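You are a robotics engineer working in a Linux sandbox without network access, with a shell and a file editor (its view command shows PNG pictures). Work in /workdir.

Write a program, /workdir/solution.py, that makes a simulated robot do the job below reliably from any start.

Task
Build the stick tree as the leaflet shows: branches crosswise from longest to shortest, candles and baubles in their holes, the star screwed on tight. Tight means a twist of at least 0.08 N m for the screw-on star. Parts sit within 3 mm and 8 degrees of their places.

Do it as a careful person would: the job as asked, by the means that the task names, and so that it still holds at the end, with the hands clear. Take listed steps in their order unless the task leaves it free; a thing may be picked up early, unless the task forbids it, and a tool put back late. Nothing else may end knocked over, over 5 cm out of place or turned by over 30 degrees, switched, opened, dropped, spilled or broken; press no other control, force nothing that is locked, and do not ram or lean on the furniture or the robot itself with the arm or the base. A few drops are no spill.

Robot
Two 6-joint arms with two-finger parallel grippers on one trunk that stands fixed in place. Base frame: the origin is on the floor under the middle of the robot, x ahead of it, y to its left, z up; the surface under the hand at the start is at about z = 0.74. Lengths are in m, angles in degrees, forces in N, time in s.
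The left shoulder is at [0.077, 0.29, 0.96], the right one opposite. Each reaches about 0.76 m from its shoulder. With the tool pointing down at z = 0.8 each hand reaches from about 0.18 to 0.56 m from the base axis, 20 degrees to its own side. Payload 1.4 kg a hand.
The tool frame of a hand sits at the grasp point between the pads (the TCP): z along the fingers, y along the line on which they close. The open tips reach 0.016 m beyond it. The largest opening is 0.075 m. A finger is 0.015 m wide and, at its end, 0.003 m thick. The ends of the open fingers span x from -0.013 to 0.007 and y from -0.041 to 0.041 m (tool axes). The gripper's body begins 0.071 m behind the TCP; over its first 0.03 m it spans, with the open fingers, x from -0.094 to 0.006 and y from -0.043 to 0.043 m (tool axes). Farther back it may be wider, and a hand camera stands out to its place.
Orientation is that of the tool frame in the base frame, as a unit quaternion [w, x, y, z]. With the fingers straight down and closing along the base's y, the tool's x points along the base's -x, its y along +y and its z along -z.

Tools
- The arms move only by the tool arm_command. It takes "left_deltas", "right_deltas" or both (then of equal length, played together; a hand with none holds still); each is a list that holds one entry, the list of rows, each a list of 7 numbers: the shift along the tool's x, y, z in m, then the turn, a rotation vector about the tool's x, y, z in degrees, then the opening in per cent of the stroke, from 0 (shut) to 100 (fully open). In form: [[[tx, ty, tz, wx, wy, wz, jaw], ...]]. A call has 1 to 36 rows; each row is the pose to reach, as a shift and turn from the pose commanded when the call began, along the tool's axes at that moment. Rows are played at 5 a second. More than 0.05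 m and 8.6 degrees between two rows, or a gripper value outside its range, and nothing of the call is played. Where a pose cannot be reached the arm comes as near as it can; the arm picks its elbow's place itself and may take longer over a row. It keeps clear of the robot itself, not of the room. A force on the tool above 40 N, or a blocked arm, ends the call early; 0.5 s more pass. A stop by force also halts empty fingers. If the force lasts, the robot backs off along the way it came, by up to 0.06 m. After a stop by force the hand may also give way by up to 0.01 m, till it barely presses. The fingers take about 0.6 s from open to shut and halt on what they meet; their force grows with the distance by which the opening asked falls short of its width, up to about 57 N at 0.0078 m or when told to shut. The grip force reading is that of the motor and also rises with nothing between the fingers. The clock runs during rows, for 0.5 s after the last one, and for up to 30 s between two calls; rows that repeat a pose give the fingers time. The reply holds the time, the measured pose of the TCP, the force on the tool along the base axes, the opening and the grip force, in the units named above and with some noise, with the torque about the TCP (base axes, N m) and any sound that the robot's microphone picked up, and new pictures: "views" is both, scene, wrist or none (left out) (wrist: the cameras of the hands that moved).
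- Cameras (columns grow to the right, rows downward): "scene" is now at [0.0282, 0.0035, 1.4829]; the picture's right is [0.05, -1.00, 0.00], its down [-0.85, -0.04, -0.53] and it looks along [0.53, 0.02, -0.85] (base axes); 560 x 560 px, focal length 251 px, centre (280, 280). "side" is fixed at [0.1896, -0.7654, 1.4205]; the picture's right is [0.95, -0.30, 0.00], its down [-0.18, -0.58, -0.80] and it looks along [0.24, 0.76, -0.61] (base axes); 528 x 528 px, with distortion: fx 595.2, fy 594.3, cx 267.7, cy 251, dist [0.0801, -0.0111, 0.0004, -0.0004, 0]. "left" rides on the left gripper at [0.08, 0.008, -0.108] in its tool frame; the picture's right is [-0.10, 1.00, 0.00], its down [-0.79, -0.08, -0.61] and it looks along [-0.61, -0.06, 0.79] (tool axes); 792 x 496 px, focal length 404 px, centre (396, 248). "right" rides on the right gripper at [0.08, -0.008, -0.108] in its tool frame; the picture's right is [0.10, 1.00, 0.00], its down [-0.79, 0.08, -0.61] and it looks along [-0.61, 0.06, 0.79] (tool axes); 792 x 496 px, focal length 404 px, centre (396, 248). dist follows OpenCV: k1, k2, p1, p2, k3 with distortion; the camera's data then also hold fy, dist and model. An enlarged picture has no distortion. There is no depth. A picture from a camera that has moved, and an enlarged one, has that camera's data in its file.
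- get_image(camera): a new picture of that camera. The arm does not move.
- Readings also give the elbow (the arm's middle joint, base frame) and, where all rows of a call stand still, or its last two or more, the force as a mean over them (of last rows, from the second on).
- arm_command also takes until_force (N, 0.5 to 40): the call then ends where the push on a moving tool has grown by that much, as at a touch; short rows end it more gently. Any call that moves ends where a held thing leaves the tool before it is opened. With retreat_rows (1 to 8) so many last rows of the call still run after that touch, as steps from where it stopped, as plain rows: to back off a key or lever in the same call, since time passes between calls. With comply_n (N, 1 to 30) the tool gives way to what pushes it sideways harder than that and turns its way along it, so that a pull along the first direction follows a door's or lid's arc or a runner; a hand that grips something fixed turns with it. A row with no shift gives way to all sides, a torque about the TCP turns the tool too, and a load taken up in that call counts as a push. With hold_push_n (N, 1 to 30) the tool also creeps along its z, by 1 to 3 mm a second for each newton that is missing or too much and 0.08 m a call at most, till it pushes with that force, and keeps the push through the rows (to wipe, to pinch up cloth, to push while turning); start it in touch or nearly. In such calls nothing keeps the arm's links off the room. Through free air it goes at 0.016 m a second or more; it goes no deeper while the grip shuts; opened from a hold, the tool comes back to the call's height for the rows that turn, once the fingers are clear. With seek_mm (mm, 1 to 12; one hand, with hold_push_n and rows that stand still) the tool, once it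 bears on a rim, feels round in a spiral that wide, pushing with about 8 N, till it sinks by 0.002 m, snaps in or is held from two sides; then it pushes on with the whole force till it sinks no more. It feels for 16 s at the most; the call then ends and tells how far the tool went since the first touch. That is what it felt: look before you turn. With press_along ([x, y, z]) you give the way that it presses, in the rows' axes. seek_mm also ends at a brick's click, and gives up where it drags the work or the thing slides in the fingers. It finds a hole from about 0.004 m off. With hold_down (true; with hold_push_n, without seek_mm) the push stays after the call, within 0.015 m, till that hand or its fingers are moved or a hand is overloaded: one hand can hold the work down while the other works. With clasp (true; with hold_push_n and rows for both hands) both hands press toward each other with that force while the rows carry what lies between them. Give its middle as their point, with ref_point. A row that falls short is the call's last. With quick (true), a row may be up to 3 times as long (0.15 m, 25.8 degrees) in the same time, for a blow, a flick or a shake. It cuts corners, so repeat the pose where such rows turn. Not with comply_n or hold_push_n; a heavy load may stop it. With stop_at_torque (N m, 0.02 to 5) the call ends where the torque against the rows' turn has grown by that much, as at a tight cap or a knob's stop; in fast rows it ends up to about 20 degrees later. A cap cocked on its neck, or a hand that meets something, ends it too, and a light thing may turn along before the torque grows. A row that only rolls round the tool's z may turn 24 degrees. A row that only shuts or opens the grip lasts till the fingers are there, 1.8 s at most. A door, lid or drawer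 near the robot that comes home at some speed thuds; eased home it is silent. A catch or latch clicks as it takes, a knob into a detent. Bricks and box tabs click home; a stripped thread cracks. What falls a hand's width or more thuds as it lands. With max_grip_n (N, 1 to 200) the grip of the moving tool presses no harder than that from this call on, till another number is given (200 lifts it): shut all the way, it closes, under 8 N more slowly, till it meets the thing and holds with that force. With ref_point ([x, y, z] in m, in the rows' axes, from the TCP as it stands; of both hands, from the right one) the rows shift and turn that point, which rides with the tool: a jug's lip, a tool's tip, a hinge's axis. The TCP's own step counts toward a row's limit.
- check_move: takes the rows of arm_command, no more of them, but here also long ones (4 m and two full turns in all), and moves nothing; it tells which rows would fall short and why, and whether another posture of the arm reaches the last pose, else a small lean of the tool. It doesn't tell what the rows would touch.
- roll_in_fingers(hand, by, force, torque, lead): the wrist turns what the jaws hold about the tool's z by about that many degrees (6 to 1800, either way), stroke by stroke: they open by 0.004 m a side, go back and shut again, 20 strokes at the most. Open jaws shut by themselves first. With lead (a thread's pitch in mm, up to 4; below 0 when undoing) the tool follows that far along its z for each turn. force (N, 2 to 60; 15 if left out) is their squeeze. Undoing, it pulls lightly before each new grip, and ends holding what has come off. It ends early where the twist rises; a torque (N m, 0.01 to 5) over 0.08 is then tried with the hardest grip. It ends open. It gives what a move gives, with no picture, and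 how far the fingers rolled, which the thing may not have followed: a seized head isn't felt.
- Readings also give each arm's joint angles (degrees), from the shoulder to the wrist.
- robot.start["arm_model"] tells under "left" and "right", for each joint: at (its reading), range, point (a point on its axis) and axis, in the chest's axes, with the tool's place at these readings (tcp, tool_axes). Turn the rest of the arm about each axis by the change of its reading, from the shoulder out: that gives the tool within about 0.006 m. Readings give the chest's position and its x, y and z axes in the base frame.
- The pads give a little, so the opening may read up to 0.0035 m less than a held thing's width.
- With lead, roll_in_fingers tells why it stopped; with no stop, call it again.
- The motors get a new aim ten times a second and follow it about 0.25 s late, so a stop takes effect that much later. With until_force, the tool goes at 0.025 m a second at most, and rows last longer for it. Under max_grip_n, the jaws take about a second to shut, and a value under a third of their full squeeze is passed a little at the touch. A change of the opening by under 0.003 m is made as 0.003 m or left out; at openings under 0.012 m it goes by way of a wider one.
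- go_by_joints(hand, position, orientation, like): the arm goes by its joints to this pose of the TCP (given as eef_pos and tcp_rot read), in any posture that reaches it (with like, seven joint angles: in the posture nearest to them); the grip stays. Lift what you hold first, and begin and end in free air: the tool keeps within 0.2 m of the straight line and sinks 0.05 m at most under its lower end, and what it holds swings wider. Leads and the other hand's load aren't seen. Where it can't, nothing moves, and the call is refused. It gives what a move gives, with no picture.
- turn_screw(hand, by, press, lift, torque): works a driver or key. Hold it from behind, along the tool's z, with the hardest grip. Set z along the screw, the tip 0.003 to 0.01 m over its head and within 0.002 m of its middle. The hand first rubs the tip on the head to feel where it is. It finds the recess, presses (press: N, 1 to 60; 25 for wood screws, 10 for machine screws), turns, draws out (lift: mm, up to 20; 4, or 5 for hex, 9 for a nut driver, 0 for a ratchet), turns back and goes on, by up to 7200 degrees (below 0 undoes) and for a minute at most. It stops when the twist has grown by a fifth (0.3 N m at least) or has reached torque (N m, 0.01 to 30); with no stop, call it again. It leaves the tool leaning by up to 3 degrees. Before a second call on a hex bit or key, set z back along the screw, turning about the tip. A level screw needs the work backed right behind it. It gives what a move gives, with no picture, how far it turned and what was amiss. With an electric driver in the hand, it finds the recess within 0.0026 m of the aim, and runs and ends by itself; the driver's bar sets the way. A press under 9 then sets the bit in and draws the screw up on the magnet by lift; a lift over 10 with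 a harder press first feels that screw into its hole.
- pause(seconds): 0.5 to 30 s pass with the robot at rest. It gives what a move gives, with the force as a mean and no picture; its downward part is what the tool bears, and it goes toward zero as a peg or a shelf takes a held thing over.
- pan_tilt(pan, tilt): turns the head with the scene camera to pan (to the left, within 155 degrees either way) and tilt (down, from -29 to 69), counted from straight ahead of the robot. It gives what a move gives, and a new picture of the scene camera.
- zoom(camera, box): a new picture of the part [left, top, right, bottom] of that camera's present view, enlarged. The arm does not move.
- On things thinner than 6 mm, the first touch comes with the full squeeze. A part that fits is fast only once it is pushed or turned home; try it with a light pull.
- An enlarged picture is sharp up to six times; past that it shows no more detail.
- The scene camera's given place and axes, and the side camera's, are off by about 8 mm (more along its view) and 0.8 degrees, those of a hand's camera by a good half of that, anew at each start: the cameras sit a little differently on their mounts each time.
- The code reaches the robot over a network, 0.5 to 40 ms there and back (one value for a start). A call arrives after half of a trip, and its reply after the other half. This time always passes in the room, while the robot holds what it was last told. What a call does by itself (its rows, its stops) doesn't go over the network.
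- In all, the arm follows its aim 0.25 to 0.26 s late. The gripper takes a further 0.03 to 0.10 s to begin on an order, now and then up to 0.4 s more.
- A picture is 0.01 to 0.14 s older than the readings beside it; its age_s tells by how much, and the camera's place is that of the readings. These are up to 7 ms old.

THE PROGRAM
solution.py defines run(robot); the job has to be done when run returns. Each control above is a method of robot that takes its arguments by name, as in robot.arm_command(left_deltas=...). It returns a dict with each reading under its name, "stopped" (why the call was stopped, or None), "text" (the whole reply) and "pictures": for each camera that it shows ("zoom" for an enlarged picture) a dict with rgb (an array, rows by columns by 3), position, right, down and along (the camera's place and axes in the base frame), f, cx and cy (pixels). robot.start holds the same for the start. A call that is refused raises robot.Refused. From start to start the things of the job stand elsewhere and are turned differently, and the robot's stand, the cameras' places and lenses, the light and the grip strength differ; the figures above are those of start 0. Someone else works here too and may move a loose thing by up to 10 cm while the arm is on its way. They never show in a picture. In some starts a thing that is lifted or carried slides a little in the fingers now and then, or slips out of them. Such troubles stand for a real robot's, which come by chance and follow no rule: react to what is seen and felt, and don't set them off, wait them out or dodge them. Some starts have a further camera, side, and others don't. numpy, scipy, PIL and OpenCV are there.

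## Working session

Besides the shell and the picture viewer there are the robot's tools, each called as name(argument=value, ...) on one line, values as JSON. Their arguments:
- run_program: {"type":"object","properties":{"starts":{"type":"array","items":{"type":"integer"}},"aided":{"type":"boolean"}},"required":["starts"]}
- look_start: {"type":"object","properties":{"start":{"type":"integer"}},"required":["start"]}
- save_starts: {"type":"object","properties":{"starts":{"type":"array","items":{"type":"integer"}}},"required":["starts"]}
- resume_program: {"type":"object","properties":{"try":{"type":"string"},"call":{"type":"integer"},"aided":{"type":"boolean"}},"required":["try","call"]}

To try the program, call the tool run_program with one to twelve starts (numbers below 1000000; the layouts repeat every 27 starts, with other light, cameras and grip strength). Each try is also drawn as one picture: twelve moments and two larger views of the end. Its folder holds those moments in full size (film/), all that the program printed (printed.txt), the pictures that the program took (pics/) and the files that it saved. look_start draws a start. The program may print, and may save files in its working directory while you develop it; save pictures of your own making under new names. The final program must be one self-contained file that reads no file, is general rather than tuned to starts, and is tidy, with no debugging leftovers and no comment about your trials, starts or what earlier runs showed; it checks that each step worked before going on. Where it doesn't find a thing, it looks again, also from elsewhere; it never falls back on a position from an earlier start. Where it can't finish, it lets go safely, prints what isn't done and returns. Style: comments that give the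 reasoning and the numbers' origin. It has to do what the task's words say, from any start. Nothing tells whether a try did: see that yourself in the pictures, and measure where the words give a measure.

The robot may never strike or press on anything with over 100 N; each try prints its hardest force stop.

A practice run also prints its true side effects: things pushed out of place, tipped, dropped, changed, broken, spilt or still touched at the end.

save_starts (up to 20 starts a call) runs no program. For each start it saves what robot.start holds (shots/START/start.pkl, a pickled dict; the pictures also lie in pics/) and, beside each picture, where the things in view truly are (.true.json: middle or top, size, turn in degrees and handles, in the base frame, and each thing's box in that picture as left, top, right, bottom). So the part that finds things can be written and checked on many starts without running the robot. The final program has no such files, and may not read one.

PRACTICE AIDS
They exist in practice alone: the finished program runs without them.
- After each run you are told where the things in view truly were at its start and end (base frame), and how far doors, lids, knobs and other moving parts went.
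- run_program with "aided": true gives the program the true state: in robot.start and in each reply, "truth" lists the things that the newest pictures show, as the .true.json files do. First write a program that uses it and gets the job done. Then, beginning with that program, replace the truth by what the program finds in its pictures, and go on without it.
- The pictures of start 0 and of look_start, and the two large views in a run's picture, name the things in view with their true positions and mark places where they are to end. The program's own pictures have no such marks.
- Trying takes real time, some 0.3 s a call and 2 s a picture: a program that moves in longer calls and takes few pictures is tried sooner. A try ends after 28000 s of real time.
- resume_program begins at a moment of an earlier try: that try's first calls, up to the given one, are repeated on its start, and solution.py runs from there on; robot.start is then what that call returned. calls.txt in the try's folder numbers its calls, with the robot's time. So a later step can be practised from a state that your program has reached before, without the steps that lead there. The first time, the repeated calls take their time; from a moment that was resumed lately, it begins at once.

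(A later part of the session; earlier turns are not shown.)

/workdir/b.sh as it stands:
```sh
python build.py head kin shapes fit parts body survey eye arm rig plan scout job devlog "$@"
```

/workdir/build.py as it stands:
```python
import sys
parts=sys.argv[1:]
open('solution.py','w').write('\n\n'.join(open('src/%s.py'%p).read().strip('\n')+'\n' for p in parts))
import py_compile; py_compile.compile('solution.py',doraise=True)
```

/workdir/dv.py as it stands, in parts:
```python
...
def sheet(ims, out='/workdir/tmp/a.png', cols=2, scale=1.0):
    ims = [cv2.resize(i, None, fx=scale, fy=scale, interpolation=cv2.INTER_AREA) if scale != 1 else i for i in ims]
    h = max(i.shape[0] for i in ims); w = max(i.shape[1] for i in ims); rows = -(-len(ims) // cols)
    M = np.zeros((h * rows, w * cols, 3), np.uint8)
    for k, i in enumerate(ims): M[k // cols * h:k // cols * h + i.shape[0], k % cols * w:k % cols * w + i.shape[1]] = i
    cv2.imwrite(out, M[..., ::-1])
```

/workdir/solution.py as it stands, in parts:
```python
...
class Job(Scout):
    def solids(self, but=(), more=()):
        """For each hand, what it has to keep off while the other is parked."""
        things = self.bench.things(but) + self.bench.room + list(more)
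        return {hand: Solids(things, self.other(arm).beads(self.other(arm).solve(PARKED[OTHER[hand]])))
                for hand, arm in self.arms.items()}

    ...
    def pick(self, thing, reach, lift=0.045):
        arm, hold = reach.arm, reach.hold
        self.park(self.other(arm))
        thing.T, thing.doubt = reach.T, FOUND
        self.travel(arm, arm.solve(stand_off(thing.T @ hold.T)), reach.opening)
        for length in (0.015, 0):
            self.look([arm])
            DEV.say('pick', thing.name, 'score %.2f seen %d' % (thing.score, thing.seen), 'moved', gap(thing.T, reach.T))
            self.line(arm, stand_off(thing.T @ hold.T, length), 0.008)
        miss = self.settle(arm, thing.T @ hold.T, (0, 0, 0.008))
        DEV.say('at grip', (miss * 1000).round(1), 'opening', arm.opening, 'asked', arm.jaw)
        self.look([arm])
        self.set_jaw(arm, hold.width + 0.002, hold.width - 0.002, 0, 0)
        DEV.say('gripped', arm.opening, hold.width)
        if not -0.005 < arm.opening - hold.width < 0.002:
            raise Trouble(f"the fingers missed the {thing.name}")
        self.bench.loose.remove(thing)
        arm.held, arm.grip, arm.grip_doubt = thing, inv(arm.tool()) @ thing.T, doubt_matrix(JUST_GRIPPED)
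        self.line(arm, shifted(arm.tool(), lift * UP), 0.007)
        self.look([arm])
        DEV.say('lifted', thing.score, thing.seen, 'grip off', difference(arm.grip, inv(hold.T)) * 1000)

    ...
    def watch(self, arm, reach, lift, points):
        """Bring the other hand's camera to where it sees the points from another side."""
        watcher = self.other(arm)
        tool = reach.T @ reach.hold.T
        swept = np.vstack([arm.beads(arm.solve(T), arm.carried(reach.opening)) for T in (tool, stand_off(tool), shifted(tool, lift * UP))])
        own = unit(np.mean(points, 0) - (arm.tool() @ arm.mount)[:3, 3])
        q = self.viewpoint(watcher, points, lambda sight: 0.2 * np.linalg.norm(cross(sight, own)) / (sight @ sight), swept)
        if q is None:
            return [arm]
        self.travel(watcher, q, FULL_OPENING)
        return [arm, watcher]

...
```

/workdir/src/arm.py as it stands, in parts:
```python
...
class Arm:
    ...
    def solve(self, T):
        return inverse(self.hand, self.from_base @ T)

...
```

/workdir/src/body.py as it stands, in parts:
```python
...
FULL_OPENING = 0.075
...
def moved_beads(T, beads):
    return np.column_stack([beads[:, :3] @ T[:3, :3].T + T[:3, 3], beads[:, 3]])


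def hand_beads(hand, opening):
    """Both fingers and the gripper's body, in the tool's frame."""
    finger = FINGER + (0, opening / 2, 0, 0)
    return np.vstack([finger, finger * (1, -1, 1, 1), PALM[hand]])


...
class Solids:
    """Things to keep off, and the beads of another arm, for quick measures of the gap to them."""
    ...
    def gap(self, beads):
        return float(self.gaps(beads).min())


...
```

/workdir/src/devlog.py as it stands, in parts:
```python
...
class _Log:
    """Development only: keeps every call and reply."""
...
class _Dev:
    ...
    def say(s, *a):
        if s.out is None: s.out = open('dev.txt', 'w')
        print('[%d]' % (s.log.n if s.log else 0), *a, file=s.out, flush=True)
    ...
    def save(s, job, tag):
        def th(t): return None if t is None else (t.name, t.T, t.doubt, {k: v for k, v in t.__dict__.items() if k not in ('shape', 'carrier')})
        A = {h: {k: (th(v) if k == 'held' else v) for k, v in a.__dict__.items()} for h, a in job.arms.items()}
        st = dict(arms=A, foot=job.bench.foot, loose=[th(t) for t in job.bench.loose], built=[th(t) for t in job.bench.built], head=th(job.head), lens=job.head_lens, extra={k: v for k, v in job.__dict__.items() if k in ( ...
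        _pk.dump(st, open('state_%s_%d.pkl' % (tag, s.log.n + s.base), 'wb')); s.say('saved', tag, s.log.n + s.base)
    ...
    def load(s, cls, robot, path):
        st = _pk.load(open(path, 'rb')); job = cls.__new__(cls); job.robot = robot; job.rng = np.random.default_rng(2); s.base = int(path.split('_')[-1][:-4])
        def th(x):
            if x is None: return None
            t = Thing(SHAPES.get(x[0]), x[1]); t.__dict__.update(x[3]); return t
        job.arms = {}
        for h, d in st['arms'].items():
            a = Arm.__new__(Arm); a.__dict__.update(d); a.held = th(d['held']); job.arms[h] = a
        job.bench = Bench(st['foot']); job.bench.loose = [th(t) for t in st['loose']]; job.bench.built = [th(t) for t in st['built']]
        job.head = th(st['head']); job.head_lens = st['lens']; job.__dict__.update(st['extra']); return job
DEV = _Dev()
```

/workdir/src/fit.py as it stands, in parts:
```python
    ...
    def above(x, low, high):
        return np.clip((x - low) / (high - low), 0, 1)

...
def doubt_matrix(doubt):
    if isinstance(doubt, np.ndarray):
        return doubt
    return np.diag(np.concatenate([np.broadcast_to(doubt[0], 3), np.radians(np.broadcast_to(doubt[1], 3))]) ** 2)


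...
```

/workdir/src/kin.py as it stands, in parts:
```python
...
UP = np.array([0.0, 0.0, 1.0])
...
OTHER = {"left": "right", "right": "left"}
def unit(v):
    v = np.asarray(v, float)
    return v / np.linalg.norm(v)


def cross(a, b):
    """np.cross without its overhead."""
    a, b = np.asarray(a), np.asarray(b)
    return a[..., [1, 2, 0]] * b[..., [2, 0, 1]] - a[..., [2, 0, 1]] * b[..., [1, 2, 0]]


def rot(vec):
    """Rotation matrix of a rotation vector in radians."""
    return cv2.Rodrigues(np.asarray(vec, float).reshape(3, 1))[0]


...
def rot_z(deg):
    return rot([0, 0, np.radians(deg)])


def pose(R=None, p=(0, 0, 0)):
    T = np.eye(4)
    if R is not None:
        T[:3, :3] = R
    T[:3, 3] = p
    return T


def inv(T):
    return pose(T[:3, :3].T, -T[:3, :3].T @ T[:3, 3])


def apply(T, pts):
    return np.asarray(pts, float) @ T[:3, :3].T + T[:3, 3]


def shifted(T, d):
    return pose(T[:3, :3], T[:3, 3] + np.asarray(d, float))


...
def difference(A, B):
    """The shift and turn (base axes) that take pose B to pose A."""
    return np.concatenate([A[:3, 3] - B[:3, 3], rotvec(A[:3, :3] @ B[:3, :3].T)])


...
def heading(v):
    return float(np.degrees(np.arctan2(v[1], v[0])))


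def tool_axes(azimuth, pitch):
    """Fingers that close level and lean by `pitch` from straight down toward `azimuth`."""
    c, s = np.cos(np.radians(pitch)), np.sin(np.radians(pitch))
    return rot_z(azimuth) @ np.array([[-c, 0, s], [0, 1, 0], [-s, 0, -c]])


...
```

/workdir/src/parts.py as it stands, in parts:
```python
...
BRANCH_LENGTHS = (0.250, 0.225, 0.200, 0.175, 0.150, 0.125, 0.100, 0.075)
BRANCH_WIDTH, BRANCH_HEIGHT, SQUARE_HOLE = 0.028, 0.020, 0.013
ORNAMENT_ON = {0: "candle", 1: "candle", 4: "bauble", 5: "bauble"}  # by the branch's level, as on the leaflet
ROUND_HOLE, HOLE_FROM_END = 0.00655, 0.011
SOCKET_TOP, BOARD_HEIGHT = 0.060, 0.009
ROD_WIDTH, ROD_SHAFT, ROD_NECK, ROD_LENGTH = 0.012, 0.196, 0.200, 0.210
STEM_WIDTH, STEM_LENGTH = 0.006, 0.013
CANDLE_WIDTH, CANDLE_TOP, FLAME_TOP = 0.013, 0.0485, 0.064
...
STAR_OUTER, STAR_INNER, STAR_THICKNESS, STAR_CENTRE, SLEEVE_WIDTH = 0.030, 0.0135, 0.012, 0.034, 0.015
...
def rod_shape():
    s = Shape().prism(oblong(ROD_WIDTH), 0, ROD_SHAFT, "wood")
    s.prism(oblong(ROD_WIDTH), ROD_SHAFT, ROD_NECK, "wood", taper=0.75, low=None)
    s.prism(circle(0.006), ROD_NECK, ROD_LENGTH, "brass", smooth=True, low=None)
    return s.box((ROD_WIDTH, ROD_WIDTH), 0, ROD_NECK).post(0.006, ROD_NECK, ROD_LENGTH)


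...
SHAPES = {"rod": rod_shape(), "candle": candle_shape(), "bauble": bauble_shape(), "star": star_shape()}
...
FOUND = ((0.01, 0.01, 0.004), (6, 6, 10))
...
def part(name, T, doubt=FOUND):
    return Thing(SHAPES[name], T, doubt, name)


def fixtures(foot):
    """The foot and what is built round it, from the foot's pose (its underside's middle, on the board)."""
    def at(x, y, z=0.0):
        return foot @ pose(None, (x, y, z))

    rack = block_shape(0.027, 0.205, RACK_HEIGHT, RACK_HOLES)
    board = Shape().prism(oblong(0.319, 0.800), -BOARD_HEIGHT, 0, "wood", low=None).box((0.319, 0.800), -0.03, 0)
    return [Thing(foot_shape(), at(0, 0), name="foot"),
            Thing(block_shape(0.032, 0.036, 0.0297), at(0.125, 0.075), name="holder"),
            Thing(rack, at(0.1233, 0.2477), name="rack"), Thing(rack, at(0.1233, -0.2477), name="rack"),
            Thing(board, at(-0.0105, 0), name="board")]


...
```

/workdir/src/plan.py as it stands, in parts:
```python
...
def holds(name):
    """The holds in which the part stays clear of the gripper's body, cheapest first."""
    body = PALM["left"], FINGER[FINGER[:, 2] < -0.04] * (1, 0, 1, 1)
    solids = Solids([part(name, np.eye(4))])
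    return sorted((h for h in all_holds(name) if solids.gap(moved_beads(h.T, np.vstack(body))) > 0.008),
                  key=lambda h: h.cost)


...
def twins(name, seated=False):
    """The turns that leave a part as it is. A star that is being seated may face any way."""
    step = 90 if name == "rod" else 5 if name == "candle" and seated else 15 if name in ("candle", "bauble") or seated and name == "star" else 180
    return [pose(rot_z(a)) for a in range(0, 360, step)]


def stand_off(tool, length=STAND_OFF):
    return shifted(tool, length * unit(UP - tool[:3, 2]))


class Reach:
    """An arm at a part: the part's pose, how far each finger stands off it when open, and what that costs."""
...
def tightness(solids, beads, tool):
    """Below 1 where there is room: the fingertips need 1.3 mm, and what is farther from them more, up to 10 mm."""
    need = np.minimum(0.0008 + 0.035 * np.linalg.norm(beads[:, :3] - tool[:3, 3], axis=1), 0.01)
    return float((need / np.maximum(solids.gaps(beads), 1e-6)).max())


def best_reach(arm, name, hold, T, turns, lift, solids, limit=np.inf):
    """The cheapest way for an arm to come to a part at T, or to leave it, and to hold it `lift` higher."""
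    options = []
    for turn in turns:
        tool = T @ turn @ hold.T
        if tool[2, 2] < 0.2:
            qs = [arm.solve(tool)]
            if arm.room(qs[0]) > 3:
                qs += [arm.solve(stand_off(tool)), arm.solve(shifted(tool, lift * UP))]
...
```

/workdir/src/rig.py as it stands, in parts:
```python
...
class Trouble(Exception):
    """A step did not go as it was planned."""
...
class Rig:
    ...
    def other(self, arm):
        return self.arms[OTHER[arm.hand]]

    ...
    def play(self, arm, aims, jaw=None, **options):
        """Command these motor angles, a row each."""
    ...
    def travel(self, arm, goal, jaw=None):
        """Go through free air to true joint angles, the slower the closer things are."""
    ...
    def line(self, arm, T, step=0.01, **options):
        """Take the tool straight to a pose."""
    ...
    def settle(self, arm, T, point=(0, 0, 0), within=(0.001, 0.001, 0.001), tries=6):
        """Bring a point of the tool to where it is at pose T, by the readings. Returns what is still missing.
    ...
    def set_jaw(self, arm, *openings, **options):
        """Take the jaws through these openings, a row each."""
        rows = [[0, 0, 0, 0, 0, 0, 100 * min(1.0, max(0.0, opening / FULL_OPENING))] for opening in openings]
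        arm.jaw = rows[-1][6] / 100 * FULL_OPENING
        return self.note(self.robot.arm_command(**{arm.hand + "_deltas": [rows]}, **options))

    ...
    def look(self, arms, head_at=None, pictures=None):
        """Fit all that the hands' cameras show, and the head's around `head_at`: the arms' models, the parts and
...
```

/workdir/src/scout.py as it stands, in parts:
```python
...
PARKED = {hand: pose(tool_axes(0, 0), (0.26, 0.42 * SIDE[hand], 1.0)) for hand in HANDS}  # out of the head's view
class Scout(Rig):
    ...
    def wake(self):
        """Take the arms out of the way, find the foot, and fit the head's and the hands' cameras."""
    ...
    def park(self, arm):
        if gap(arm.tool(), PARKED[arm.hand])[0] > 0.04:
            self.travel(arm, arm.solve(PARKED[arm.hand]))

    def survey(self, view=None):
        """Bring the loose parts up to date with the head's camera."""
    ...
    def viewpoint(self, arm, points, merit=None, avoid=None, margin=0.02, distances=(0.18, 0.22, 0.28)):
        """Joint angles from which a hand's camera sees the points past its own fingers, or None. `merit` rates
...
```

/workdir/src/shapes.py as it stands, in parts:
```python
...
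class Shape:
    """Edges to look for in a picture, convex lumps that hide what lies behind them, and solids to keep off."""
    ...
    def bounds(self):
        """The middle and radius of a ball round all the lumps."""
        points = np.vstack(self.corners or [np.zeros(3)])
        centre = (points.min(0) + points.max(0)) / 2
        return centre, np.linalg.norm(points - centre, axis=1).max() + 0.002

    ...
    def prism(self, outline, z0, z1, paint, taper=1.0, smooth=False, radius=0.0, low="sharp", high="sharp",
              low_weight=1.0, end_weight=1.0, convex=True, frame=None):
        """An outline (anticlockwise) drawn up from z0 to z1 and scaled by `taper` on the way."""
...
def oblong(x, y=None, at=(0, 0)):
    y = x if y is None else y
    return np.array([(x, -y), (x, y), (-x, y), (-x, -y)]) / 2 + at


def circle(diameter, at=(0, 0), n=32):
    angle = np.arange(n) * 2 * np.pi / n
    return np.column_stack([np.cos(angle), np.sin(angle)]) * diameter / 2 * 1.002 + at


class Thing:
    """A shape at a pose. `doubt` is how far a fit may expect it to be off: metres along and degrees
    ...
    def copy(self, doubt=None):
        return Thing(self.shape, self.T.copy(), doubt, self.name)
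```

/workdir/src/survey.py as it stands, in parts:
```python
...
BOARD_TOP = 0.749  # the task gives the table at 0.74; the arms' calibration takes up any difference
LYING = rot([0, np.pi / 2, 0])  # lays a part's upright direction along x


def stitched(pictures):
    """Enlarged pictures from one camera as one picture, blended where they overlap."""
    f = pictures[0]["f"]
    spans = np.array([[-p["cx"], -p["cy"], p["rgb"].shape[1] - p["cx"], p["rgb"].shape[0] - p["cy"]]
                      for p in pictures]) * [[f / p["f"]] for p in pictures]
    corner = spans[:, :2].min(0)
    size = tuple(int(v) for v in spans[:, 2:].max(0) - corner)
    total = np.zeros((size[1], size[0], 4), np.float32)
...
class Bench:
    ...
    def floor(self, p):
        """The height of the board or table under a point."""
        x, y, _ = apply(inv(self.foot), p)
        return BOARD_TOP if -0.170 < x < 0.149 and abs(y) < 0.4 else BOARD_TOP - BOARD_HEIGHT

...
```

```bash
cd /workdir && cat src/x2.py | head -40; head -c 2500 runs/005_start0/printed.txt
```

```text
def look_at(x, h, eye_target, az, pitch, dist):
    R = tool_axes(az, pitch)
    cam = np.array([0.08, 0.008 * SIDE[h], -0.108]); al = unit([-0.61, -0.06 * SIDE[h], 0.79])
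    p = np.array(eye_target) - R @ (cam + al * dist)
    T = pose(R, p); print('room', room_in_joints(inverse(h, T)), p)
    return T
def zoom_at(x, cam, P, size):
    pic = x.last['pictures'][cam]
    d = np.array(P) - pic['position']; z = d @ pic['along']
    u = pic['cx'] + pic['f'] * (d @ pic['right']) / z; v = pic['cy'] + pic['f'] * (d @ pic['down']) / z
    H, W = pic['rgb'].shape[:2]; a = size * W / H
    u = np.clip(u, a / 2, W - a / 2); v = np.clip(v, size / 2, H - size / 2)
    x.r.zoom(camera=cam, box=[int(u - a / 2), int(v - size / 2), int(u + a / 2), int(v + size / 2)])
def run(robot):
    x = X(robot)
    foot = np.array([0.449, 0.0, 0.749])
    x.line('right', pose(tool_axes(0, 0), [0.26, -0.42, 1.0]))
    h = 'left'
    star = [0.565, 0.01, 0.755]
    for tgt, az, pitch, dist, zs in ((foot + [0, 0, 0.03], -20, 0, 0.25, [(foot + [0, 0, 0.04], 150), (star, 120)]),
                                 (foot + [0, 0, 0.03], -70, 10, 0.25, [(foot + [0, 0, 0.04], 150), (star, 120)]),
                                 ([0.574, 0.075, 0.93], -30, 45, 0.22, [([0.574, 0.075, 0.955], 100)]),
                                 ([0.574, 0.165, 0.79], -10, 30, 0.2, [([0.572, 0.165, 0.79], 180)]),
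                                 ([0.4, 0.227, 0.77], -10, 20, 0.19, [([0.4, 0.227, 0.765], 110)]),
                                 ([0.45, 0.30, 0.77], 0, -10, 0.22, [([0.449, 0.375, 0.769], 110), ([0.449, 0.262, 0.769], 110)]),
                                 ):
        T = look_at(x, h, tgt, az, pitch, dist)
        x.line(h, shifted(x.cmd[h], [-0.03, 0, 0.03]))
        x.line(h, T, hold=2, views='both'); x.show(h)
        for P, size in zs: zoom_at(x, h, P, size)
    x.line(h, pose(tool_axes(0, 0), [0.26, 0.42, 1.0]), hold=2, views='both')
    for P in ([0.449, 0.262, 0.76], [0.509, -0.262, 0.76], [0.31, 0.357, 0.76], [0.41, -0.09, 0.76], [0.3, -0.312, 0.76],[0.282,-0.012,0.76],[0.574,0.075,0.85],[0.572,0.22,0.77],[0.572,-0.22,0.77]):
        zoom_at(x, 'scene', P, 94)
    # the left hand's fingers, seen by the right hand
    x.line('left', pose(tool_axes(0, 20), [0.33, 0.08, 0.92]))
    x.line('right', look_at(x, 'right', [0.33, 0.08, 0.98], 90, 45, 0.32), hold=2, views='both')
    x.jaw['left'] = 0; x.play('left', [x.cmd['left']] * 4, views='both')
    x.line('left', pose(tool_axes(-90, 20), [0.33, 0.1, 0.92]), hold=2, views='both'); x.r.get_image(camera='right')
room 50.81506995616859 [0.3833 0.0314 0.8685]
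 t 6.3 dp [-1.8  0.8  4.6] dq [ 0.24 -0.64 -0.13  0.6  -0.57  0.76] F [-4.6, 3.7, -1.5] M [-0.04, 0.06, 0.01]
room 50.63975713841246 [0.4258 0.0841 0.8546]
 t 10.1 dp [-1.1  2.1 -7.6] dq [0.02 1.54 0.76 0.71 0.46 0.55] F [2.5, -2.5, 0.5] M [0.03, 0.02, 0.09]
room 12.984229056015089 [0.5031 0.1219 0.9382]
 t 13.9 dp [-0.9 -3.1 -8.9] dq [-0.31  1.62  0.97  1.02 -0.44 -0.73] F [3.6, -1.9, 0.7] M [0.06, 0.07, -0.02]
room 12.701509912698496 [0.5142 0.1796 0.8123]
 t 17.0 dp [-7.  -2.4  2.6] dq [-0.3  -0.96 -0.63  1.14 -0.77 -0.63] F [-3.9, 0.6, -0.2] M [-0.02, 0.04, -0.03]
room 9.11942229678492 [0.3532 0.2387 0.7973]
 t 20.2 dp [-0.1 -0.3 -3.7] dq [-0.32  1.44  1.03  0.82  0.58  0.46] F [2.4, -1.6, -0.8] M [0.05, 0.02, 0.04]
room 64.75559474782297 [0.408  0.3052 0.8442]
 t 23.3 dp [ 1.2 -2.2  3.9] dq [-0.31 -1.1  -0.6  -0.55  0.04  0.54] F [-4.0, -0.3, -0.2] M [0.0, -0.03, 0.04]
room 46.791509946775406 [ 0.3412 -0.1039  1.0009]
```

```bash
cd /workdir && python - <<'EOF'
p=open('src/parts.py').read()
p=p.replace("ROD_WIDTH, ROD_SHAFT, ROD_NECK, ROD_LENGTH = 0.012, 0.196, 0.200, 0.210","ROD_WIDTH, ROD_SHAFT, ROD_NECK, ROD_LENGTH = 0.012, 0.198, 0.202, 0.212")
p=p.replace('''    s = Shape().prism(oblong(ROD_WIDTH), 0, ROD_SHAFT, "wood")
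''','''    s = Shape().prism(oblong(ROD_WIDTH), 0.002, ROD_SHAFT, "wood")
    s.prism(oblong(0.75 * ROD_WIDTH), 0, 0.002, "any", taper=1 / 0.75, high=None)
''')
p=p.replace('''    s.prism(circle(0.006), ROD_NECK, ROD_LENGTH, "brass", smooth=True, low=None)
''','''    s.prism(circle(0.006), ROD_NECK, ROD_LENGTH - 0.0013, "brass", smooth=True, low=None, high=None)
    s.prism(circle(0.006), ROD_LENGTH - 0.0013, ROD_LENGTH, "brass", taper=0.6, smooth=True, low=None)
''')
open('src/parts.py','w').write(p)
EOF
cat > src/x5.py <<'EOF'
def run(robot):
    robot = DEV.log = _Log(robot)
    job = DEV.load(Job, robot, '/workdir/runs/008_start0/state_rod_91.pkl')
    job.park(job.arms['right']); arm = job.arms['left']
    job.travel(arm, arm.solve(pose(tool_axes(-70, 45), (0.45, 0.12, 0.9))))
    rec = []
    for j in range(6):
        base = arm.aim.copy(); step = (0.05, 0.15, 0.15, 0.1, 0.1, 0.1)[j]
        for k in list(range(1, 15)) + list(range(13, -15, -1)) + list(range(-13, 15)) + [14, 14, 0, 0]:
            aim = base.copy(); aim[j] += np.radians(step * k)
            job.play(arm, [aim]); rec.append((j, aim, arm.read.copy()))
    _pk.dump(rec, open('rec.pkl', 'wb'))
EOF
sh b.sh x5; tail -3 runs/008_start0/calls.txt | cut -c1-150
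```

```text
89 123.0 s arm_command
90 123.0 s get_image
91 123.1 s get_image
```

resume_program(try="008_start0", call=91)

```text
start 0: the program ran to its end; ended at 450 s after 446 calls; force stops 0; side effects: none; picture: runs/009_start0/film.png
truly, at the start (base frame, m): square trunk rod middle [0.574, 0.075, 0.855], turned -90.0 degrees; tree branch middle [0.449, 0.262, 0.759], turned -90.0 degrees; tree branch middle [0.509, -0.262, 0.759], turned -90.0 degrees; tree branch middle [0.394, -0.296, 0.759], turned 101.0 degrees; tree branch middle [0.505, 0.351, 0.759], turned -88.0 degrees; tree branch middle [0.308, 0.357, 0.759], turned -131.0 degrees; tree branch middle [0.41, -0.091, 0.759], turned 5.0 degrees; tree branch middle [0.3, -0.312, 0.759], turned -50.0 degrees; tree branch middle [0.282, -0.012, 0.759], turned -54.0 degrees; wooden candle middle [0.572, 0.165, 0.783], turned -90.0 degrees; wooden candle middle [0.572, -0.165, 0.783], turned -90.0 degrees; wooden candle middle [0.572, 0.22, 0.783], turned -90.0 degrees; wooden candle middle [0.572, -0.22, 0.783], turned -90.0 degrees; wooden bauble middle [0.593, -0.043, 0.764], turned -40.0 degrees; wooden bauble middle [0.603, -0.222, 0.755], turned 79.0 degrees; wooden bauble middle [0.4, 0.227, 0.764], turned 155.0 degrees
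truly, at the end (base frame, m): square trunk rod middle [0.449, 0.0, 0.875], turned -90.0 degrees; tree branch middle [0.449, 0.262, 0.759], turned -90.0 degrees; tree branch middle [0.509, -0.262, 0.759], turned -90.0 degrees; tree branch middle [0.394, -0.296, 0.759], turned 101.0 degrees; tree branch middle [0.505, 0.351, 0.759], turned -88.0 degrees; tree branch middle [0.308, 0.357, 0.759], turned -131.0 degrees; tree branch middle [0.41, -0.091, 0.759], turned 5.0 degrees; tree branch middle [0.3, -0.312, 0.759], turned -50.0 degrees; tree branch middle [0.282, -0.012, 0.759], turned -54.0 degrees; wooden candle middle [0.572, 0.165, 0.783], turned -90.0 degrees; wooden candle middle [0.572, -0.165, 0.783], turned -90.0 degrees; wooden candle middle [0.572, 0.22, 0.783], turned -90.0 degrees; wooden candle middle [0.572, -0.22, 0.783], turned -90.0 degrees; wooden bauble middle [0.593, -0.043, 0.764], turned -40.0 degrees; wooden bauble middle [0.603, -0.222, 0.755], turned 79.0 degrees; wooden bauble middle [0.4, 0.227, 0.764], turned 155.0 degrees
```

```bash
cd /workdir && cat > t20.py <<'EOF'
from dv import *
rec=pickle.load(open(sys.argv[1]+'/rec.pkl','rb')); ims=[]
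for j in range(6):
    R=[r for r in rec if r[0]==j]; A=np.degrees([r[1] for r in R]); Q=np.degrees([r[2] for r in R]); a0=A[-1]
    im=np.full((330,330,3),255,np.uint8); s=150/abs(A[:,j]-a0[j]).max()
    for g in np.arange(-3,3.1,0.5): cv2.line(im,(0,int(165-g*s)),(330,int(165-g*s)),(220,220,220)); cv2.line(im,(int(165+g*s),0),(int(165+g*s),330),(220,220,220))
    P=np.c_[165+(A[:,j]-a0[j])*s,165-(Q[:,j]-a0[j])*s].astype(np.int32); cv2.polylines(im,[P],False,(0,0,200))
    for p in P: cv2.circle(im,tuple(int(v) for v in p),2,(200,0,0),-1)
    cv2.putText(im,'J%d'%(j+1),(5,20),0,0.6,(0,0,0)); ims.append(im); print(j+1,'others ptp',np.ptp(Q,axis=0).round(2),'noise',np.diff(Q,axis=0).std(0).round(3))
sheet(ims,cols=3)
EOF
python t20.py runs/009_start0
```

```text
1 others ptp [1.1  0.13 0.25 0.44 0.24 0.55] noise [0.075 0.032 0.051 0.078 0.05  0.072]
2 others ptp [0.2  1.89 0.32 0.38 0.28 0.23] noise [0.053 0.13  0.064 0.081 0.055 0.064]
3 others ptp [0.28 0.23 2.89 0.61 0.26 0.4 ] noise [0.056 0.056 0.205 0.138 0.079 0.095]
4 others ptp [0.29 0.2  0.43 1.45 0.23 0.37] noise [0.049 0.033 0.058 0.139 0.059 0.081]
5 others ptp [0.26 0.17 0.36 0.67 1.09 0.3 ] noise [0.054 0.031 0.056 0.085 0.107 0.063]
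6 others ptp [0.25 0.14 0.24 0.33 0.34 1.73] noise [0.045 0.032 0.06  0.084 0.063 0.151]
```

View /workdir/tmp/a.png

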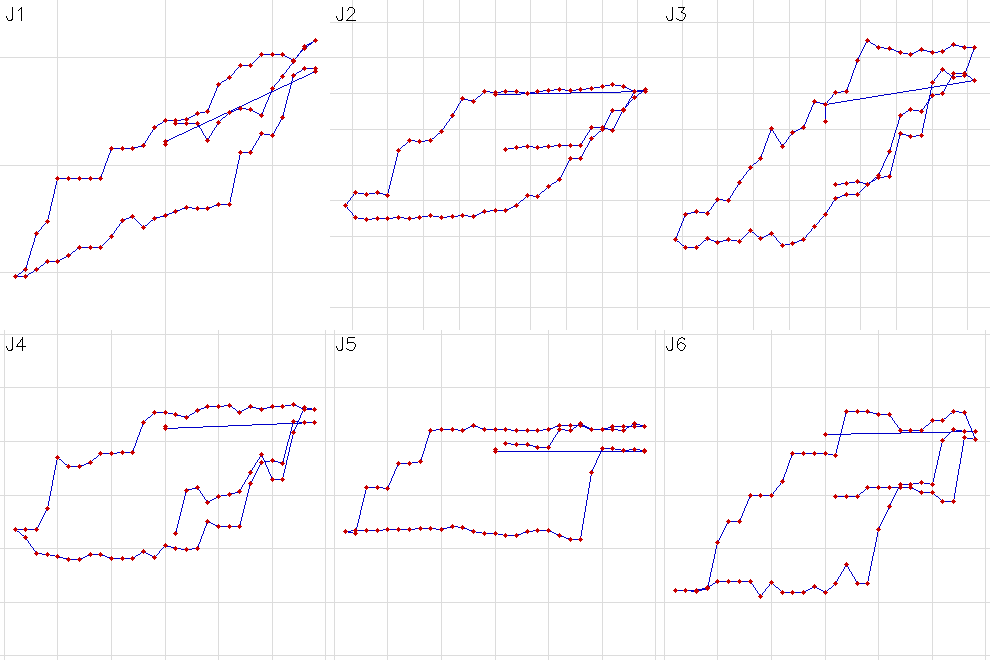

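```bash
cd /workdir
python - <<'EOF'
p=open('src/plan.py').read()
p=p[:p.index("def best_reach(")]+'''class Spot:
    """Where a hand is to take or leave a part: at one of `poses`, and held `lift` higher on the way."""

    def __init__(self, name, poses, lift, solids, seated=False):
        self.name, self.lift, self.solids, self.known = name, lift, solids, {}
        self.poses = [(T @ turn, i) for i, T in enumerate(poses) for turn in twins(name, seated)
                      if solids["left"].gap(moved_beads(shifted(T @ turn, lift * UP), SHAPES[name].beads)) > 0.001]

    def reach(self, arm, hold):
        if (arm, hold) not in self.known:
            self.known[arm, hold] = self.cheapest(arm, hold)
        return self.known[arm, hold]

    def cheapest(self, arm, hold):
        """The best way for an arm to come here with a hold and to leave again, or None. Later poses cost more."""
        options, solids, best = [], self.solids[arm.hand], None
        for T, rank in self.poses:
            tool = T @ hold.T
            qs = [arm.solve(tool) if tool[2, 2] < 0.2 else None]
            if arm.room(qs[0]) > 3:
                qs += [arm.solve(stand_off(tool)), arm.solve(shifted(tool, self.lift * UP))]
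                room = min(map(arm.room, qs))
                # With the wrist bent far to a side two joints nearly line up, and small moves need large turns.
                if room > 3:
                    options.append((6 / room + 0.3 / math.cos(qs[0][4]) ** 2 + 0.5 * rank, T, tool, qs))
        for cost, T, tool, qs in sorted(options, key=lambda o: o[0]):
            whole = None
            for play in (0.0006, 0.002, 0.004, 0.008):
                carried = hand_beads(arm.hand, min(FULL_OPENING, hold.width + 2 * play))
                tight = tightness(solids, moved_beads(tool, carried), tool)
                if tight > 1 or best and cost + 0.25 + 3 * max(tight, whole or 0) ** 2 > best.cost - 0.1:
                    break
                whole = whole or max(tightness(solids, arm.beads(q, carried), arm.tool(q))
                                     for q in qs + [(qs[0] + qs[1]) / 2, (qs[0] + qs[2]) / 2])
                total = cost + 0.002 / max(play, 0.001) + 3 * max(tight, whole) ** 2
                if whole < 1 and (best is None or total < best.cost):
                    best = Reach(arm, hold, T, play, total)
        return best


def best_move(arms, *spots, limit=12.0):
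    """The cheapest arm and hold that serve at all the spots: its cost and a Reach for each spot, or None."""
    best = None
    for hold, arm in itertools.product(holds(spots[0].name), arms):
        cost, found = hold.cost, []
        for spot in spots:
            # No spot costs less than 0.7, which saves trying most holds.
            reach = spot.reach(arm, hold) if cost + 0.7 * (len(spots) - len(found)) < limit else None
            if reach is None:
                break
            found.append(reach)
            cost += reach.cost
        if len(found) == len(spots) and cost < limit:
            best, limit = (cost, *found), cost
    return best
'''
open('src/plan.py','w').write(p)
EOF
cat > src/job.py <<'EOF'
# ---------------------------------------------------------------- the job

TOUCHED = (0.002, 2)  # how far the play in the holes lets the parts of the tree shift
JUST_GRIPPED = ((0.002, 0.0005, 0.002), (1.5, 3, 1.5))  # in the tool's axes: the pads centre and align a part
LIFT = 0.045  # clears the rod's holder and all that lies on the table


class Seat:
    """A part's place in the tree: `local` in the frame of the part that carries it, reached from `depth` above."""

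    def __init__(self, name, local, depth, on=None):
        self.name, self.local, self.depth, self.on, self.thing = name, local, depth, on, None

    def pose(self, foot):
        return (foot if self.on is None else self.on.pose(foot) if self.on.thing is None else self.on.thing.T) @ self.local


def leaflet():
    """The seats in the leaflet's order."""
    rod = Seat("rod", pose(None, (0, 0, SOCKET_TOP - SOCKET_DEPTH)), SOCKET_DEPTH)
    branches = []
    for level in range(len(BRANCH_LENGTHS)):
        under = SOCKET_DEPTH + level * BRANCH_HEIGHT
        branches.append(Seat(f"branch {level + 1}", pose(rot_z(0 if level % 2 else 90), (0, 0, under + BRANCH_HEIGHT / 2)),
                             ROD_LENGTH - under, rod))
    ornaments = [Seat(ORNAMENT_ON[level], pose(None, (end * (BRANCH_LENGTHS[level] / 2 - HOLE_FROM_END), 0,
                                                      BRANCH_HEIGHT / 2 - STEM_LENGTH)), STEM_LENGTH, branches[level])
                 for level in (1, 0, 5, 4) for end in (1, -1)]
    return [rod, *branches, *ornaments, Seat("star", pose(None, (0, 0, ROD_NECK)), ROD_LENGTH - ROD_NECK, rod)]


def facing(T, like):
    """The turn of T by a multiple of 90 degrees about its z that comes nearest to the pose `like`."""
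    return pose(rot_z(90 * round(heading(T[:3, :3].T @ like[:3, 0]) / 90)))


class Job(Scout):

    def __init__(self, robot):
        super().__init__(robot)
        self.seats = leaflet()

    def solids(self, but=(), more=()):
        """For each hand, what it has to keep off while the other is parked."""
        things = self.bench.things(but) + self.bench.room + list(more)
        return {hand: Solids(things, self.other(arm).beads(self.other(arm).solve(PARKED[OTHER[hand]])))
                for hand, arm in self.arms.items()}

    def touched(self):
        for thing in self.bench.built:
            thing.doubt = TOUCHED

    def spot_of(self, seat, solids):
        T = seat.pose(self.bench.foot)
        if seat.name in ("candle", "bauble"):
            return Spot(seat.name, [T @ pose(None, 0.007 * UP)], 0.015, solids, True)
        return Spot(seat.name, [T], seat.depth + 0.012, solids, True)

    def free_poses(self, thing):
        """Poses in which a part could rest on the board or the table, clear of other parts and of the tree to come."""
        bench = self.bench
        tree = [part(seat.name, seat.pose(bench.foot)) for seat in self.seats[1:3]]
        near = Solids([t for t in bench.things([thing]) if t.name != "board"] +
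                      [Thing(t.shape, shifted(t.T, (0, 0, BOARD_TOP - t.p[2]))) for t in tree])
        R, height = resting(thing.name)
        for _ in range(3000):
            p = np.array([self.rng.uniform(0.24, 0.58), self.rng.uniform(-0.38, 0.38), 0])
            T = pose(rot_z(self.rng.uniform(0, 360)) @ R)
            T[:3, 3] = p + (bench.floor(p) + height) * UP - T[:3, :3] @ thing.shape.bounds[0] * (1, 1, 0)
            beads = moved_beads(T, thing.shape.beads)
            level = {bench.floor(b[:3] + d) for b in beads[::3] for d in 0.012 * np.array([(1, 1, 0), (-1, -1, 0)])}
            x = apply(inv(bench.foot), beads[:, :3])[:, 0]
            if len(level) == 1 and -0.16 < x.min() and x.max() < 0.19 and near.gap(beads) > 0.025:
                yield T

    def shift_aside(self, thing, goal, more=()):
        """Lay a part down where it can be taken with a hold that serves at the spot `goal`."""
        arms = self.arms.values()
        solids, later = self.solids([thing]), self.solids([thing], more)
        here = Spot(thing.name, [thing.T], LIFT, solids)
        found = []
        for T in itertools.islice(self.free_poses(thing), 150):
            first = best_move(arms, here, Spot(thing.name, [T], LIFT, solids))
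            second = first and best_move(arms, goal, Spot(thing.name, [T], LIFT, later), limit=8)
            if second:
                found.append((first[0] + second[0], *first[1:]))
                if len(found) == 4:
                    break
        if not found:
            raise Trouble(f"no way to bring the {thing.name} within reach")
        _, take, leave = min(found, key=lambda f: f[0])
        self.pick(thing, take)
        self.put_down(take.arm, leave)

    def pick(self, thing, reach):
        arm, hold = reach.arm, reach.hold
        self.park(self.other(arm))
        thing.T, thing.doubt = reach.T, FOUND
        self.travel(arm, arm.solve(stand_off(thing.T @ hold.T)), reach.opening)
        for length in (0.015, 0):
            self.look([arm])
            DEV.say('pick', thing.name, 'score %.2f seen %d' % (thing.score, thing.seen), 'moved %.4f %.1f' % gap(thing.T, reach.T))
            self.line(arm, stand_off(thing.T @ hold.T, length), 0.008)
        miss = self.settle(arm, thing.T @ hold.T, (0, 0, 0.008))
        DEV.say('at grip', (miss * 1000).round(1), 'opening', arm.opening, 'asked', arm.jaw)
        self.look([arm])
        self.set_jaw(arm, hold.width + 0.002, hold.width - 0.002, 0, 0)
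        DEV.say('gripped', arm.opening, hold.width)
        if not -0.005 < arm.opening - hold.width < 0.002:
            raise Trouble(f"the fingers missed the {thing.name}")
        self.bench.loose.remove(thing)
        arm.held, arm.grip, arm.grip_doubt = thing, inv(arm.tool()) @ thing.T, doubt_matrix(JUST_GRIPPED)
        self.line(arm, shifted(arm.tool(), LIFT * UP), 0.007)
        self.look([arm])
        DEV.say('lifted %.2f' % thing.score, thing.seen, 'grip off', (difference(arm.grip, inv(hold.T)) * 1000).round(1))

    def put_down(self, arm, reach):
        self.travel(arm, arm.solve(shifted(reach.T, LIFT * UP) @ inv(arm.grip)))
        self.look([arm])
        self.line(arm, shifted(reach.T, 0.006 * UP) @ inv(arm.grip), 0.008)
        self.line(arm, shifted(reach.T, -0.002 * UP) @ inv(arm.grip), 0.003)
        thing = self.let_go(arm, reach, self.bench.loose)
        self.look([arm])
        DEV.say('put down', thing.name, 'score %.2f' % thing.score, 'off %.4f %.1f' % gap(thing.T, reach.T))

    def line_up(self, arm, want, within, watchers, head_at=None):
        """Bring what a hand holds to the pose that the function `want` gives."""
        for attempt in range(7):
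            self.look(watchers, head_at)
            miss = difference(want(), arm.held.T)
            DEV.say('line up', arm.held.name, 'score %.2f' % arm.held.score, (miss[:3] * 1000).round(2), np.degrees(miss[3:]).round(1))
            if (abs(miss[:3]) < within).all() and np.linalg.norm(miss[3:]) < 0.03:
                return
            goal = want() @ inv(arm.held.T) @ arm.tool()
            if np.linalg.norm(miss[:3]) > 0.005 or np.linalg.norm(miss[3:]) > 0.03:
                self.line(arm, goal, 0.006)
            self.settle(arm, goal, arm.grip[:3, 3], np.multiply(within, 0.6), 3)

    def let_go(self, arm, reach, where):
        thing = arm.held
        self.set_jaw(arm, reach.hold.width - 0.002, reach.opening, reach.opening)
        thing.T, thing.doubt, arm.held = arm.tool() @ arm.grip, TOUCHED, None
        where.append(thing)
        self.line(arm, stand_off(arm.tool()), 0.008)
        return thing

    def watch(self, arm, reach, lift, points):
        """Bring the other hand's camera to where it sees the points from another side."""
        watcher = self.other(arm)
        tool = reach.T @ reach.hold.T
        swept = np.vstack([arm.beads(arm.solve(T), arm.carried(reach.opening)) for T in (tool, stand_off(tool), shifted(tool, lift * UP))])
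        own = unit(np.mean(points, 0) - (arm.tool() @ arm.mount)[:3, 3])
        q = self.viewpoint(watcher, points, lambda sight: 0.2 * np.linalg.norm(cross(sight, own)) / (sight @ sight), swept)
        if q is None:
            return [arm]
        self.travel(watcher, q, FULL_OPENING)
        return [arm, watcher]

    def fetch(self, seat):
        """Pick up a part for a seat, in a hold that serves there. Returns the Reach at the seat."""
        for _ in range(3):
            things = [t for t in self.bench.loose if t.name == seat.name]
            goal = self.spot_of(seat, self.solids(things))
            moves = [(best_move(self.arms.values(), goal, Spot(t.name, [t.T], LIFT, self.solids([t]))), t) for t in things]
            if any(move for move, _ in moves):
                (cost, place, take), thing = min((m for m in moves if m[0]), key=lambda m: m[0][0])
                DEV.say('fetch', seat.name, take.arm.hand, 'cost %.1f' % cost, 'play', take.play, place.play)
                self.pick(thing, take)
                return place
            self.shift_aside(things[0], goal)

    def thread_on(self, seat, place):
        """Lower the rod into its socket, or a branch over the rod."""
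        arm, foot = place.arm, self.bench.foot
        turn = facing(seat.pose(foot), place.T)

        def over(height):
            return seat.pose(foot) @ pose(None, height * UP) @ turn

        self.travel(arm, arm.solve(over(seat.depth + 0.012) @ inv(arm.grip)))
        if seat.name == "rod":
            eyes = self.watch(arm, place, seat.depth, [over(seat.depth + h)[:3, 3] for h in (0.002, 0.02, 0.04)]), None
        else:
            eyes = [arm], over(seat.depth)[:3, 3]
        self.line_up(arm, lambda: over(seat.depth + 0.006), (0.001, 0.001, 0.003), *eyes)
        first = max(0.0, seat.depth - 0.024)
        for height in [first, *np.linspace(first, -0.002, 2 + int(first / 0.06))[1:]]:
            goal = over(height) @ inv(arm.grip)
            self.line(arm, goal, 0.005 if height == first else 0.009)
            DEV.say('lowered to %.3f' % height, (difference(arm.tool(), goal) * 1000).round(1))
        seat.thing = self.let_go(arm, place, self.bench.built)
        seat.thing.T = seat.thing.T @ inv(turn)
        self.touched()
        self.look(*eyes)
        DEV.say('left', seat.name, '%.2f' % seat.thing.score, (difference(seat.thing.T, seat.pose(foot)) * 1000).round(1), 'rod', (difference(self.seats[0].thing.T, self.seats[0].pose(foot)) * 1000).round(1))
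EOF
python - <<'EOF'
p=open('/workdir/src/parts.py').read()
p=p.replace("SOCKET_TOP, BOARD_HEIGHT = 0.060, 0.009","SOCKET_TOP, SOCKET_DEPTH, BOARD_HEIGHT = 0.060, 0.040, 0.009")
p=p.replace('''def fixtures(foot):''','''LYING = rot([0, np.pi / 2, 0])  # lays a part's upright direction along x


def resting(name):
    """A turn in which a part rests on a level top, and how high its origin is then."""
    return {"rod": (LYING, ROD_WIDTH / 2), "candle": (LYING, CANDLE_WIDTH / 2), "bauble": (np.eye(3), 0.0),
            "star": (LYING @ rot_z(90), SLEEVE_WIDTH / 2)}.get(name, (np.eye(3), BRANCH_HEIGHT / 2))


def fixtures(foot):''')
open('/workdir/src/parts.py','w').write(p)
p=open('/workdir/src/survey.py').read()
p=p.replace("LYING = rot([0, np.pi / 2, 0])  # lays a part's upright direction along x\n","")
open('/workdir/src/survey.py','w').write(p)
p=open('/workdir/src/devlog.py').read()
p=p.replace("extra={k: v for k, v in job.__dict__.items() if k in ('wanted', 'done')})","extra={}, seats=[None if x.thing is None else job.bench.built.index(x.thing) for x in job.seats])")
p=p.replace("job.__dict__.update(st['extra']); return job","""job.seats = leaflet()
        for x, i in zip(job.seats, st.get('seats', range(len(job.bench.built)))): x.thing = None if i is None else job.bench.built[i]
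        return job""")
open('/workdir/src/devlog.py','w').write(p)
EOF
cat > src/x4.py <<'EOF'
def run(robot):
    robot = DEV.log = _Log(robot)
    job = Job(robot)
    job.wake()
    DEV.save(job, 'awake')
    for seat in job.seats[:9]:
        job.thread_on(seat, job.fetch(seat))
        DEV.save(job, seat.name.replace(' ', ''))
EOF
sed -i "s/^            DEV.say('settle'.*$//" src/rig.py; sh b.sh x4 && echo ok
```

```text
ok
```

run_program(starts=[0,18], aided=true)

```text
start 0: the program crashed; ended at 303 s after 194 calls; force stops 1, the hardest at 40 N; side effects: tree board is still touched; picture: runs/010_start0/film.png
truly, at the start (base frame, m): square trunk rod middle [0.574, 0.075, 0.855], turned -90.0 degrees; tree branch middle [0.449, 0.262, 0.759], turned -90.0 degrees; tree branch middle [0.509, -0.262, 0.759], turned -90.0 degrees; tree branch middle [0.394, -0.296, 0.759], turned 101.0 degrees; tree branch middle [0.505, 0.351, 0.759], turned -88.0 degrees; tree branch middle [0.308, 0.357, 0.759], turned -131.0 degrees; tree branch middle [0.41, -0.091, 0.759], turned 5.0 degrees; tree branch middle [0.3, -0.312, 0.759], turned -50.0 degrees; tree branch middle [0.282, -0.012, 0.759], turned -54.0 degrees; wooden candle middle [0.572, 0.165, 0.783], turned -90.0 degrees; wooden candle middle [0.572, -0.165, 0.783], turned -90.0 degrees; wooden candle middle [0.572, 0.22, 0.783], turned -90.0 degrees; wooden candle middle [0.572, -0.22, 0.783], turned -90.0 degrees; wooden bauble middle [0.593, -0.043, 0.764], turned -40.0 degrees; wooden bauble middle [0.603, -0.222, 0.755], turned 79.0 degrees; wooden bauble middle [0.4, 0.227, 0.764], turned 155.0 degrees
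truly, at the end (base frame, m): square trunk rod middle [0.449, -0.001, 0.875], turned -91.0 degrees; tree branch middle [0.449, 0.0, 0.819], turned -90.0 degrees; tree branch middle [0.449, -0.001, 0.839], turned 178.0 degrees; tree branch middle [0.449, 0.0, 0.859], turned 87.0 degrees; tree branch middle [0.449, -0.001, 0.879], turned 177.0 degrees; tree branch middle [0.308, 0.357, 0.759], turned -131.0 degrees; tree branch middle [0.41, -0.091, 0.759], turned 5.0 degrees; tree branch middle [0.3, -0.312, 0.759], turned -50.0 degrees; tree branch middle [0.282, -0.012, 0.759], turned -54.0 degrees; wooden candle middle [0.572, 0.165, 0.783], turned -90.0 degrees; wooden candle middle [0.572, -0.165, 0.783], turned -90.0 degrees; wooden candle middle [0.572, 0.22, 0.783], turned -90.0 degrees; wooden candle middle [0.572, -0.22, 0.783], turned -90.0 degrees; wooden bauble middle [0.593, -0.043, 0.764], turned -40.0 degrees; wooden bauble middle [0.603, -0.222, 0.755], turned 79.0 degrees; wooden bauble middle [0.4, 0.227, 0.764], turned 155.0 degrees
Traceback (most recent call last):
  File "solution.py", line 1952, in run
    job.thread_on(seat, job.fetch(seat))
                        ~~~~~~~~~^^^^^^
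  File "solution.py", line 1860, in fetch
    self.pick(thing, take)
    ~~~~~~~~~^^^^^^^^^^^^^
  File "solution.py", line 1795, in pick
    self.line(arm, stand_off(thing.T @ hold.T, length), 0.008)
    ~~~~~~~~~^^^^^^^^^^^^^^^^^^^^^^^^^^^^^^^^^^^^^^^^^^^^^^^^^
  File "solution.py", line 1334, in line
    return self.glide(arm, path, **options)
           ~~~~~~~~~~^^^^^^^^^^^^^^^^^^^^^^
  File "solution.py", line 1299, in glide
    return self.play(arm, aims + aims[-1:] + rest, **options)
           ~~~~~~~~~^^^^^^^^^^^^^^^^^^^^^^^^^^^^^^^^^^^^^^^^^
  File "solution.py", line 1288, in play
    raise Trouble(reply["stopped"] or f"the {arm.hand} arm fell short")
<run_path>.Trouble: stopped in row 4 (left hand): the force on the tool passed its limit at 40 N (the readings are from after the stop); the commanded pose is now the measured one

start 18: the program crashed; ended at 33 s after 23 calls; force stops 0; side effects: none; picture: runs/010_start18/film.png
truly, at the start (base frame, m): square trunk rod middle [0.624, 0.025, 0.855], turned -90.0 degrees; tree branch middle [0.499, 0.212, 0.759], turned -90.0 degrees; tree branch middle [0.559, -0.312, 0.759], turned -90.0 degrees; tree branch middle [0.439, -0.312, 0.759], turned -90.0 degrees; tree branch middle [0.559, 0.212, 0.759], turned -90.0 degrees; tree branch middle [0.36, 0.05, 0.759], turned 131.0 degrees; tree branch middle [0.331, -0.172, 0.759], turned 123.0 degrees; tree branch middle [0.346, -0.295, 0.759], turned 7.0 degrees; tree branch middle [0.388, 0.176, 0.759], turned -57.0 degrees; wooden candle middle [0.622, 0.115, 0.783], turned -90.0 degrees; wooden candle middle [0.622, -0.215, 0.783], turned -90.0 degrees; wooden candle middle [0.622, 0.17, 0.783], turned -90.0 degrees; wooden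 candle middle [0.622, -0.27, 0.783], turned -90.0 degrees; wooden bauble middle [0.45, 0.085, 0.764], turned -122.0 degrees; wooden bauble middle [0.611, -0.18, 0.764], turned 83.0 degrees; wooden bauble middle [0.418, 0.322, 0.764], turned 50.0 degrees
truly, at the end (base frame, m): square trunk rod middle [0.624, 0.025, 0.855], turned -90.0 degrees; tree branch middle [0.499, 0.212, 0.759], turned -90.0 degrees; tree branch middle [0.559, -0.312, 0.759], turned -90.0 degrees; tree branch middle [0.439, -0.312, 0.759], turned -90.0 degrees; tree branch middle [0.559, 0.212, 0.759], turned -90.0 degrees; tree branch middle [0.36, 0.05, 0.759], turned 131.0 degrees; tree branch middle [0.331, -0.172, 0.759], turned 123.0 degrees; tree branch middle [0.346, -0.295, 0.759], turned 7.0 degrees; tree branch middle [0.388, 0.176, 0.759], turned -57.0 degrees; wooden candle middle [0.622, 0.115, 0.783], turned -90.0 degrees; wooden candle middle [0.622, -0.215, 0.783], turned -90.0 degrees; wooden candle middle [0.622, 0.17, 0.783], turned -90.0 degrees; wooden candle middle [0.622, -0.27, 0.783], turned -90.0 degrees; wooden bauble middle [0.45, 0.085, 0.764], turned -122.0 degrees; wooden bauble middle [0.611, -0.18, 0.764], turned 83.0 degrees; wooden bauble middle [0.418, 0.322, 0.764], turned 50.0 degrees
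Traceback (most recent call last):
  File "solution.py", line 1949, in run
    job.wake()
    ~~~~~~~~^^
  File "solution.py", line 1626, in wake
    self.calibrate(arm)
    ~~~~~~~~~~~~~~^^^^^
  File "solution.py", line 1686, in calibrate
    self.travel(arm, q)
    ~~~~~~~~~~~^^^^^^^^
  File "solution.py", line 1323, in travel
    self.glide(arm, path, jaw=jaw)
    ~~~~~~~~~~^^^^^^^^^^^^^^^^^^^^
  File "solution.py", line 1299, in glide
    return self.play(arm, aims + aims[-1:] + rest, **options)
           ~~~~~~~~~^^^^^^^^^^^^^^^^^^^^^^^^^^^^^^^^^^^^^^^^^
  File "solution.py", line 1280, in play
    path = np.where(np.ptp(path, axis=0) > 0.02, np.array(path) - path[-1] + inverse(arm.hand, read_pose(reply, arm.hand)), arm.read)
                                                 ~~~~~~~~~~~~~~~~~~~~~~~~~~^~~~~~~~~~~~~~~~~~~~~~~~~~~~~~~~~~~~~~~~~~~~~~~
TypeError: unsupported operand type(s) for +: 'float' and 'NoneType'
```

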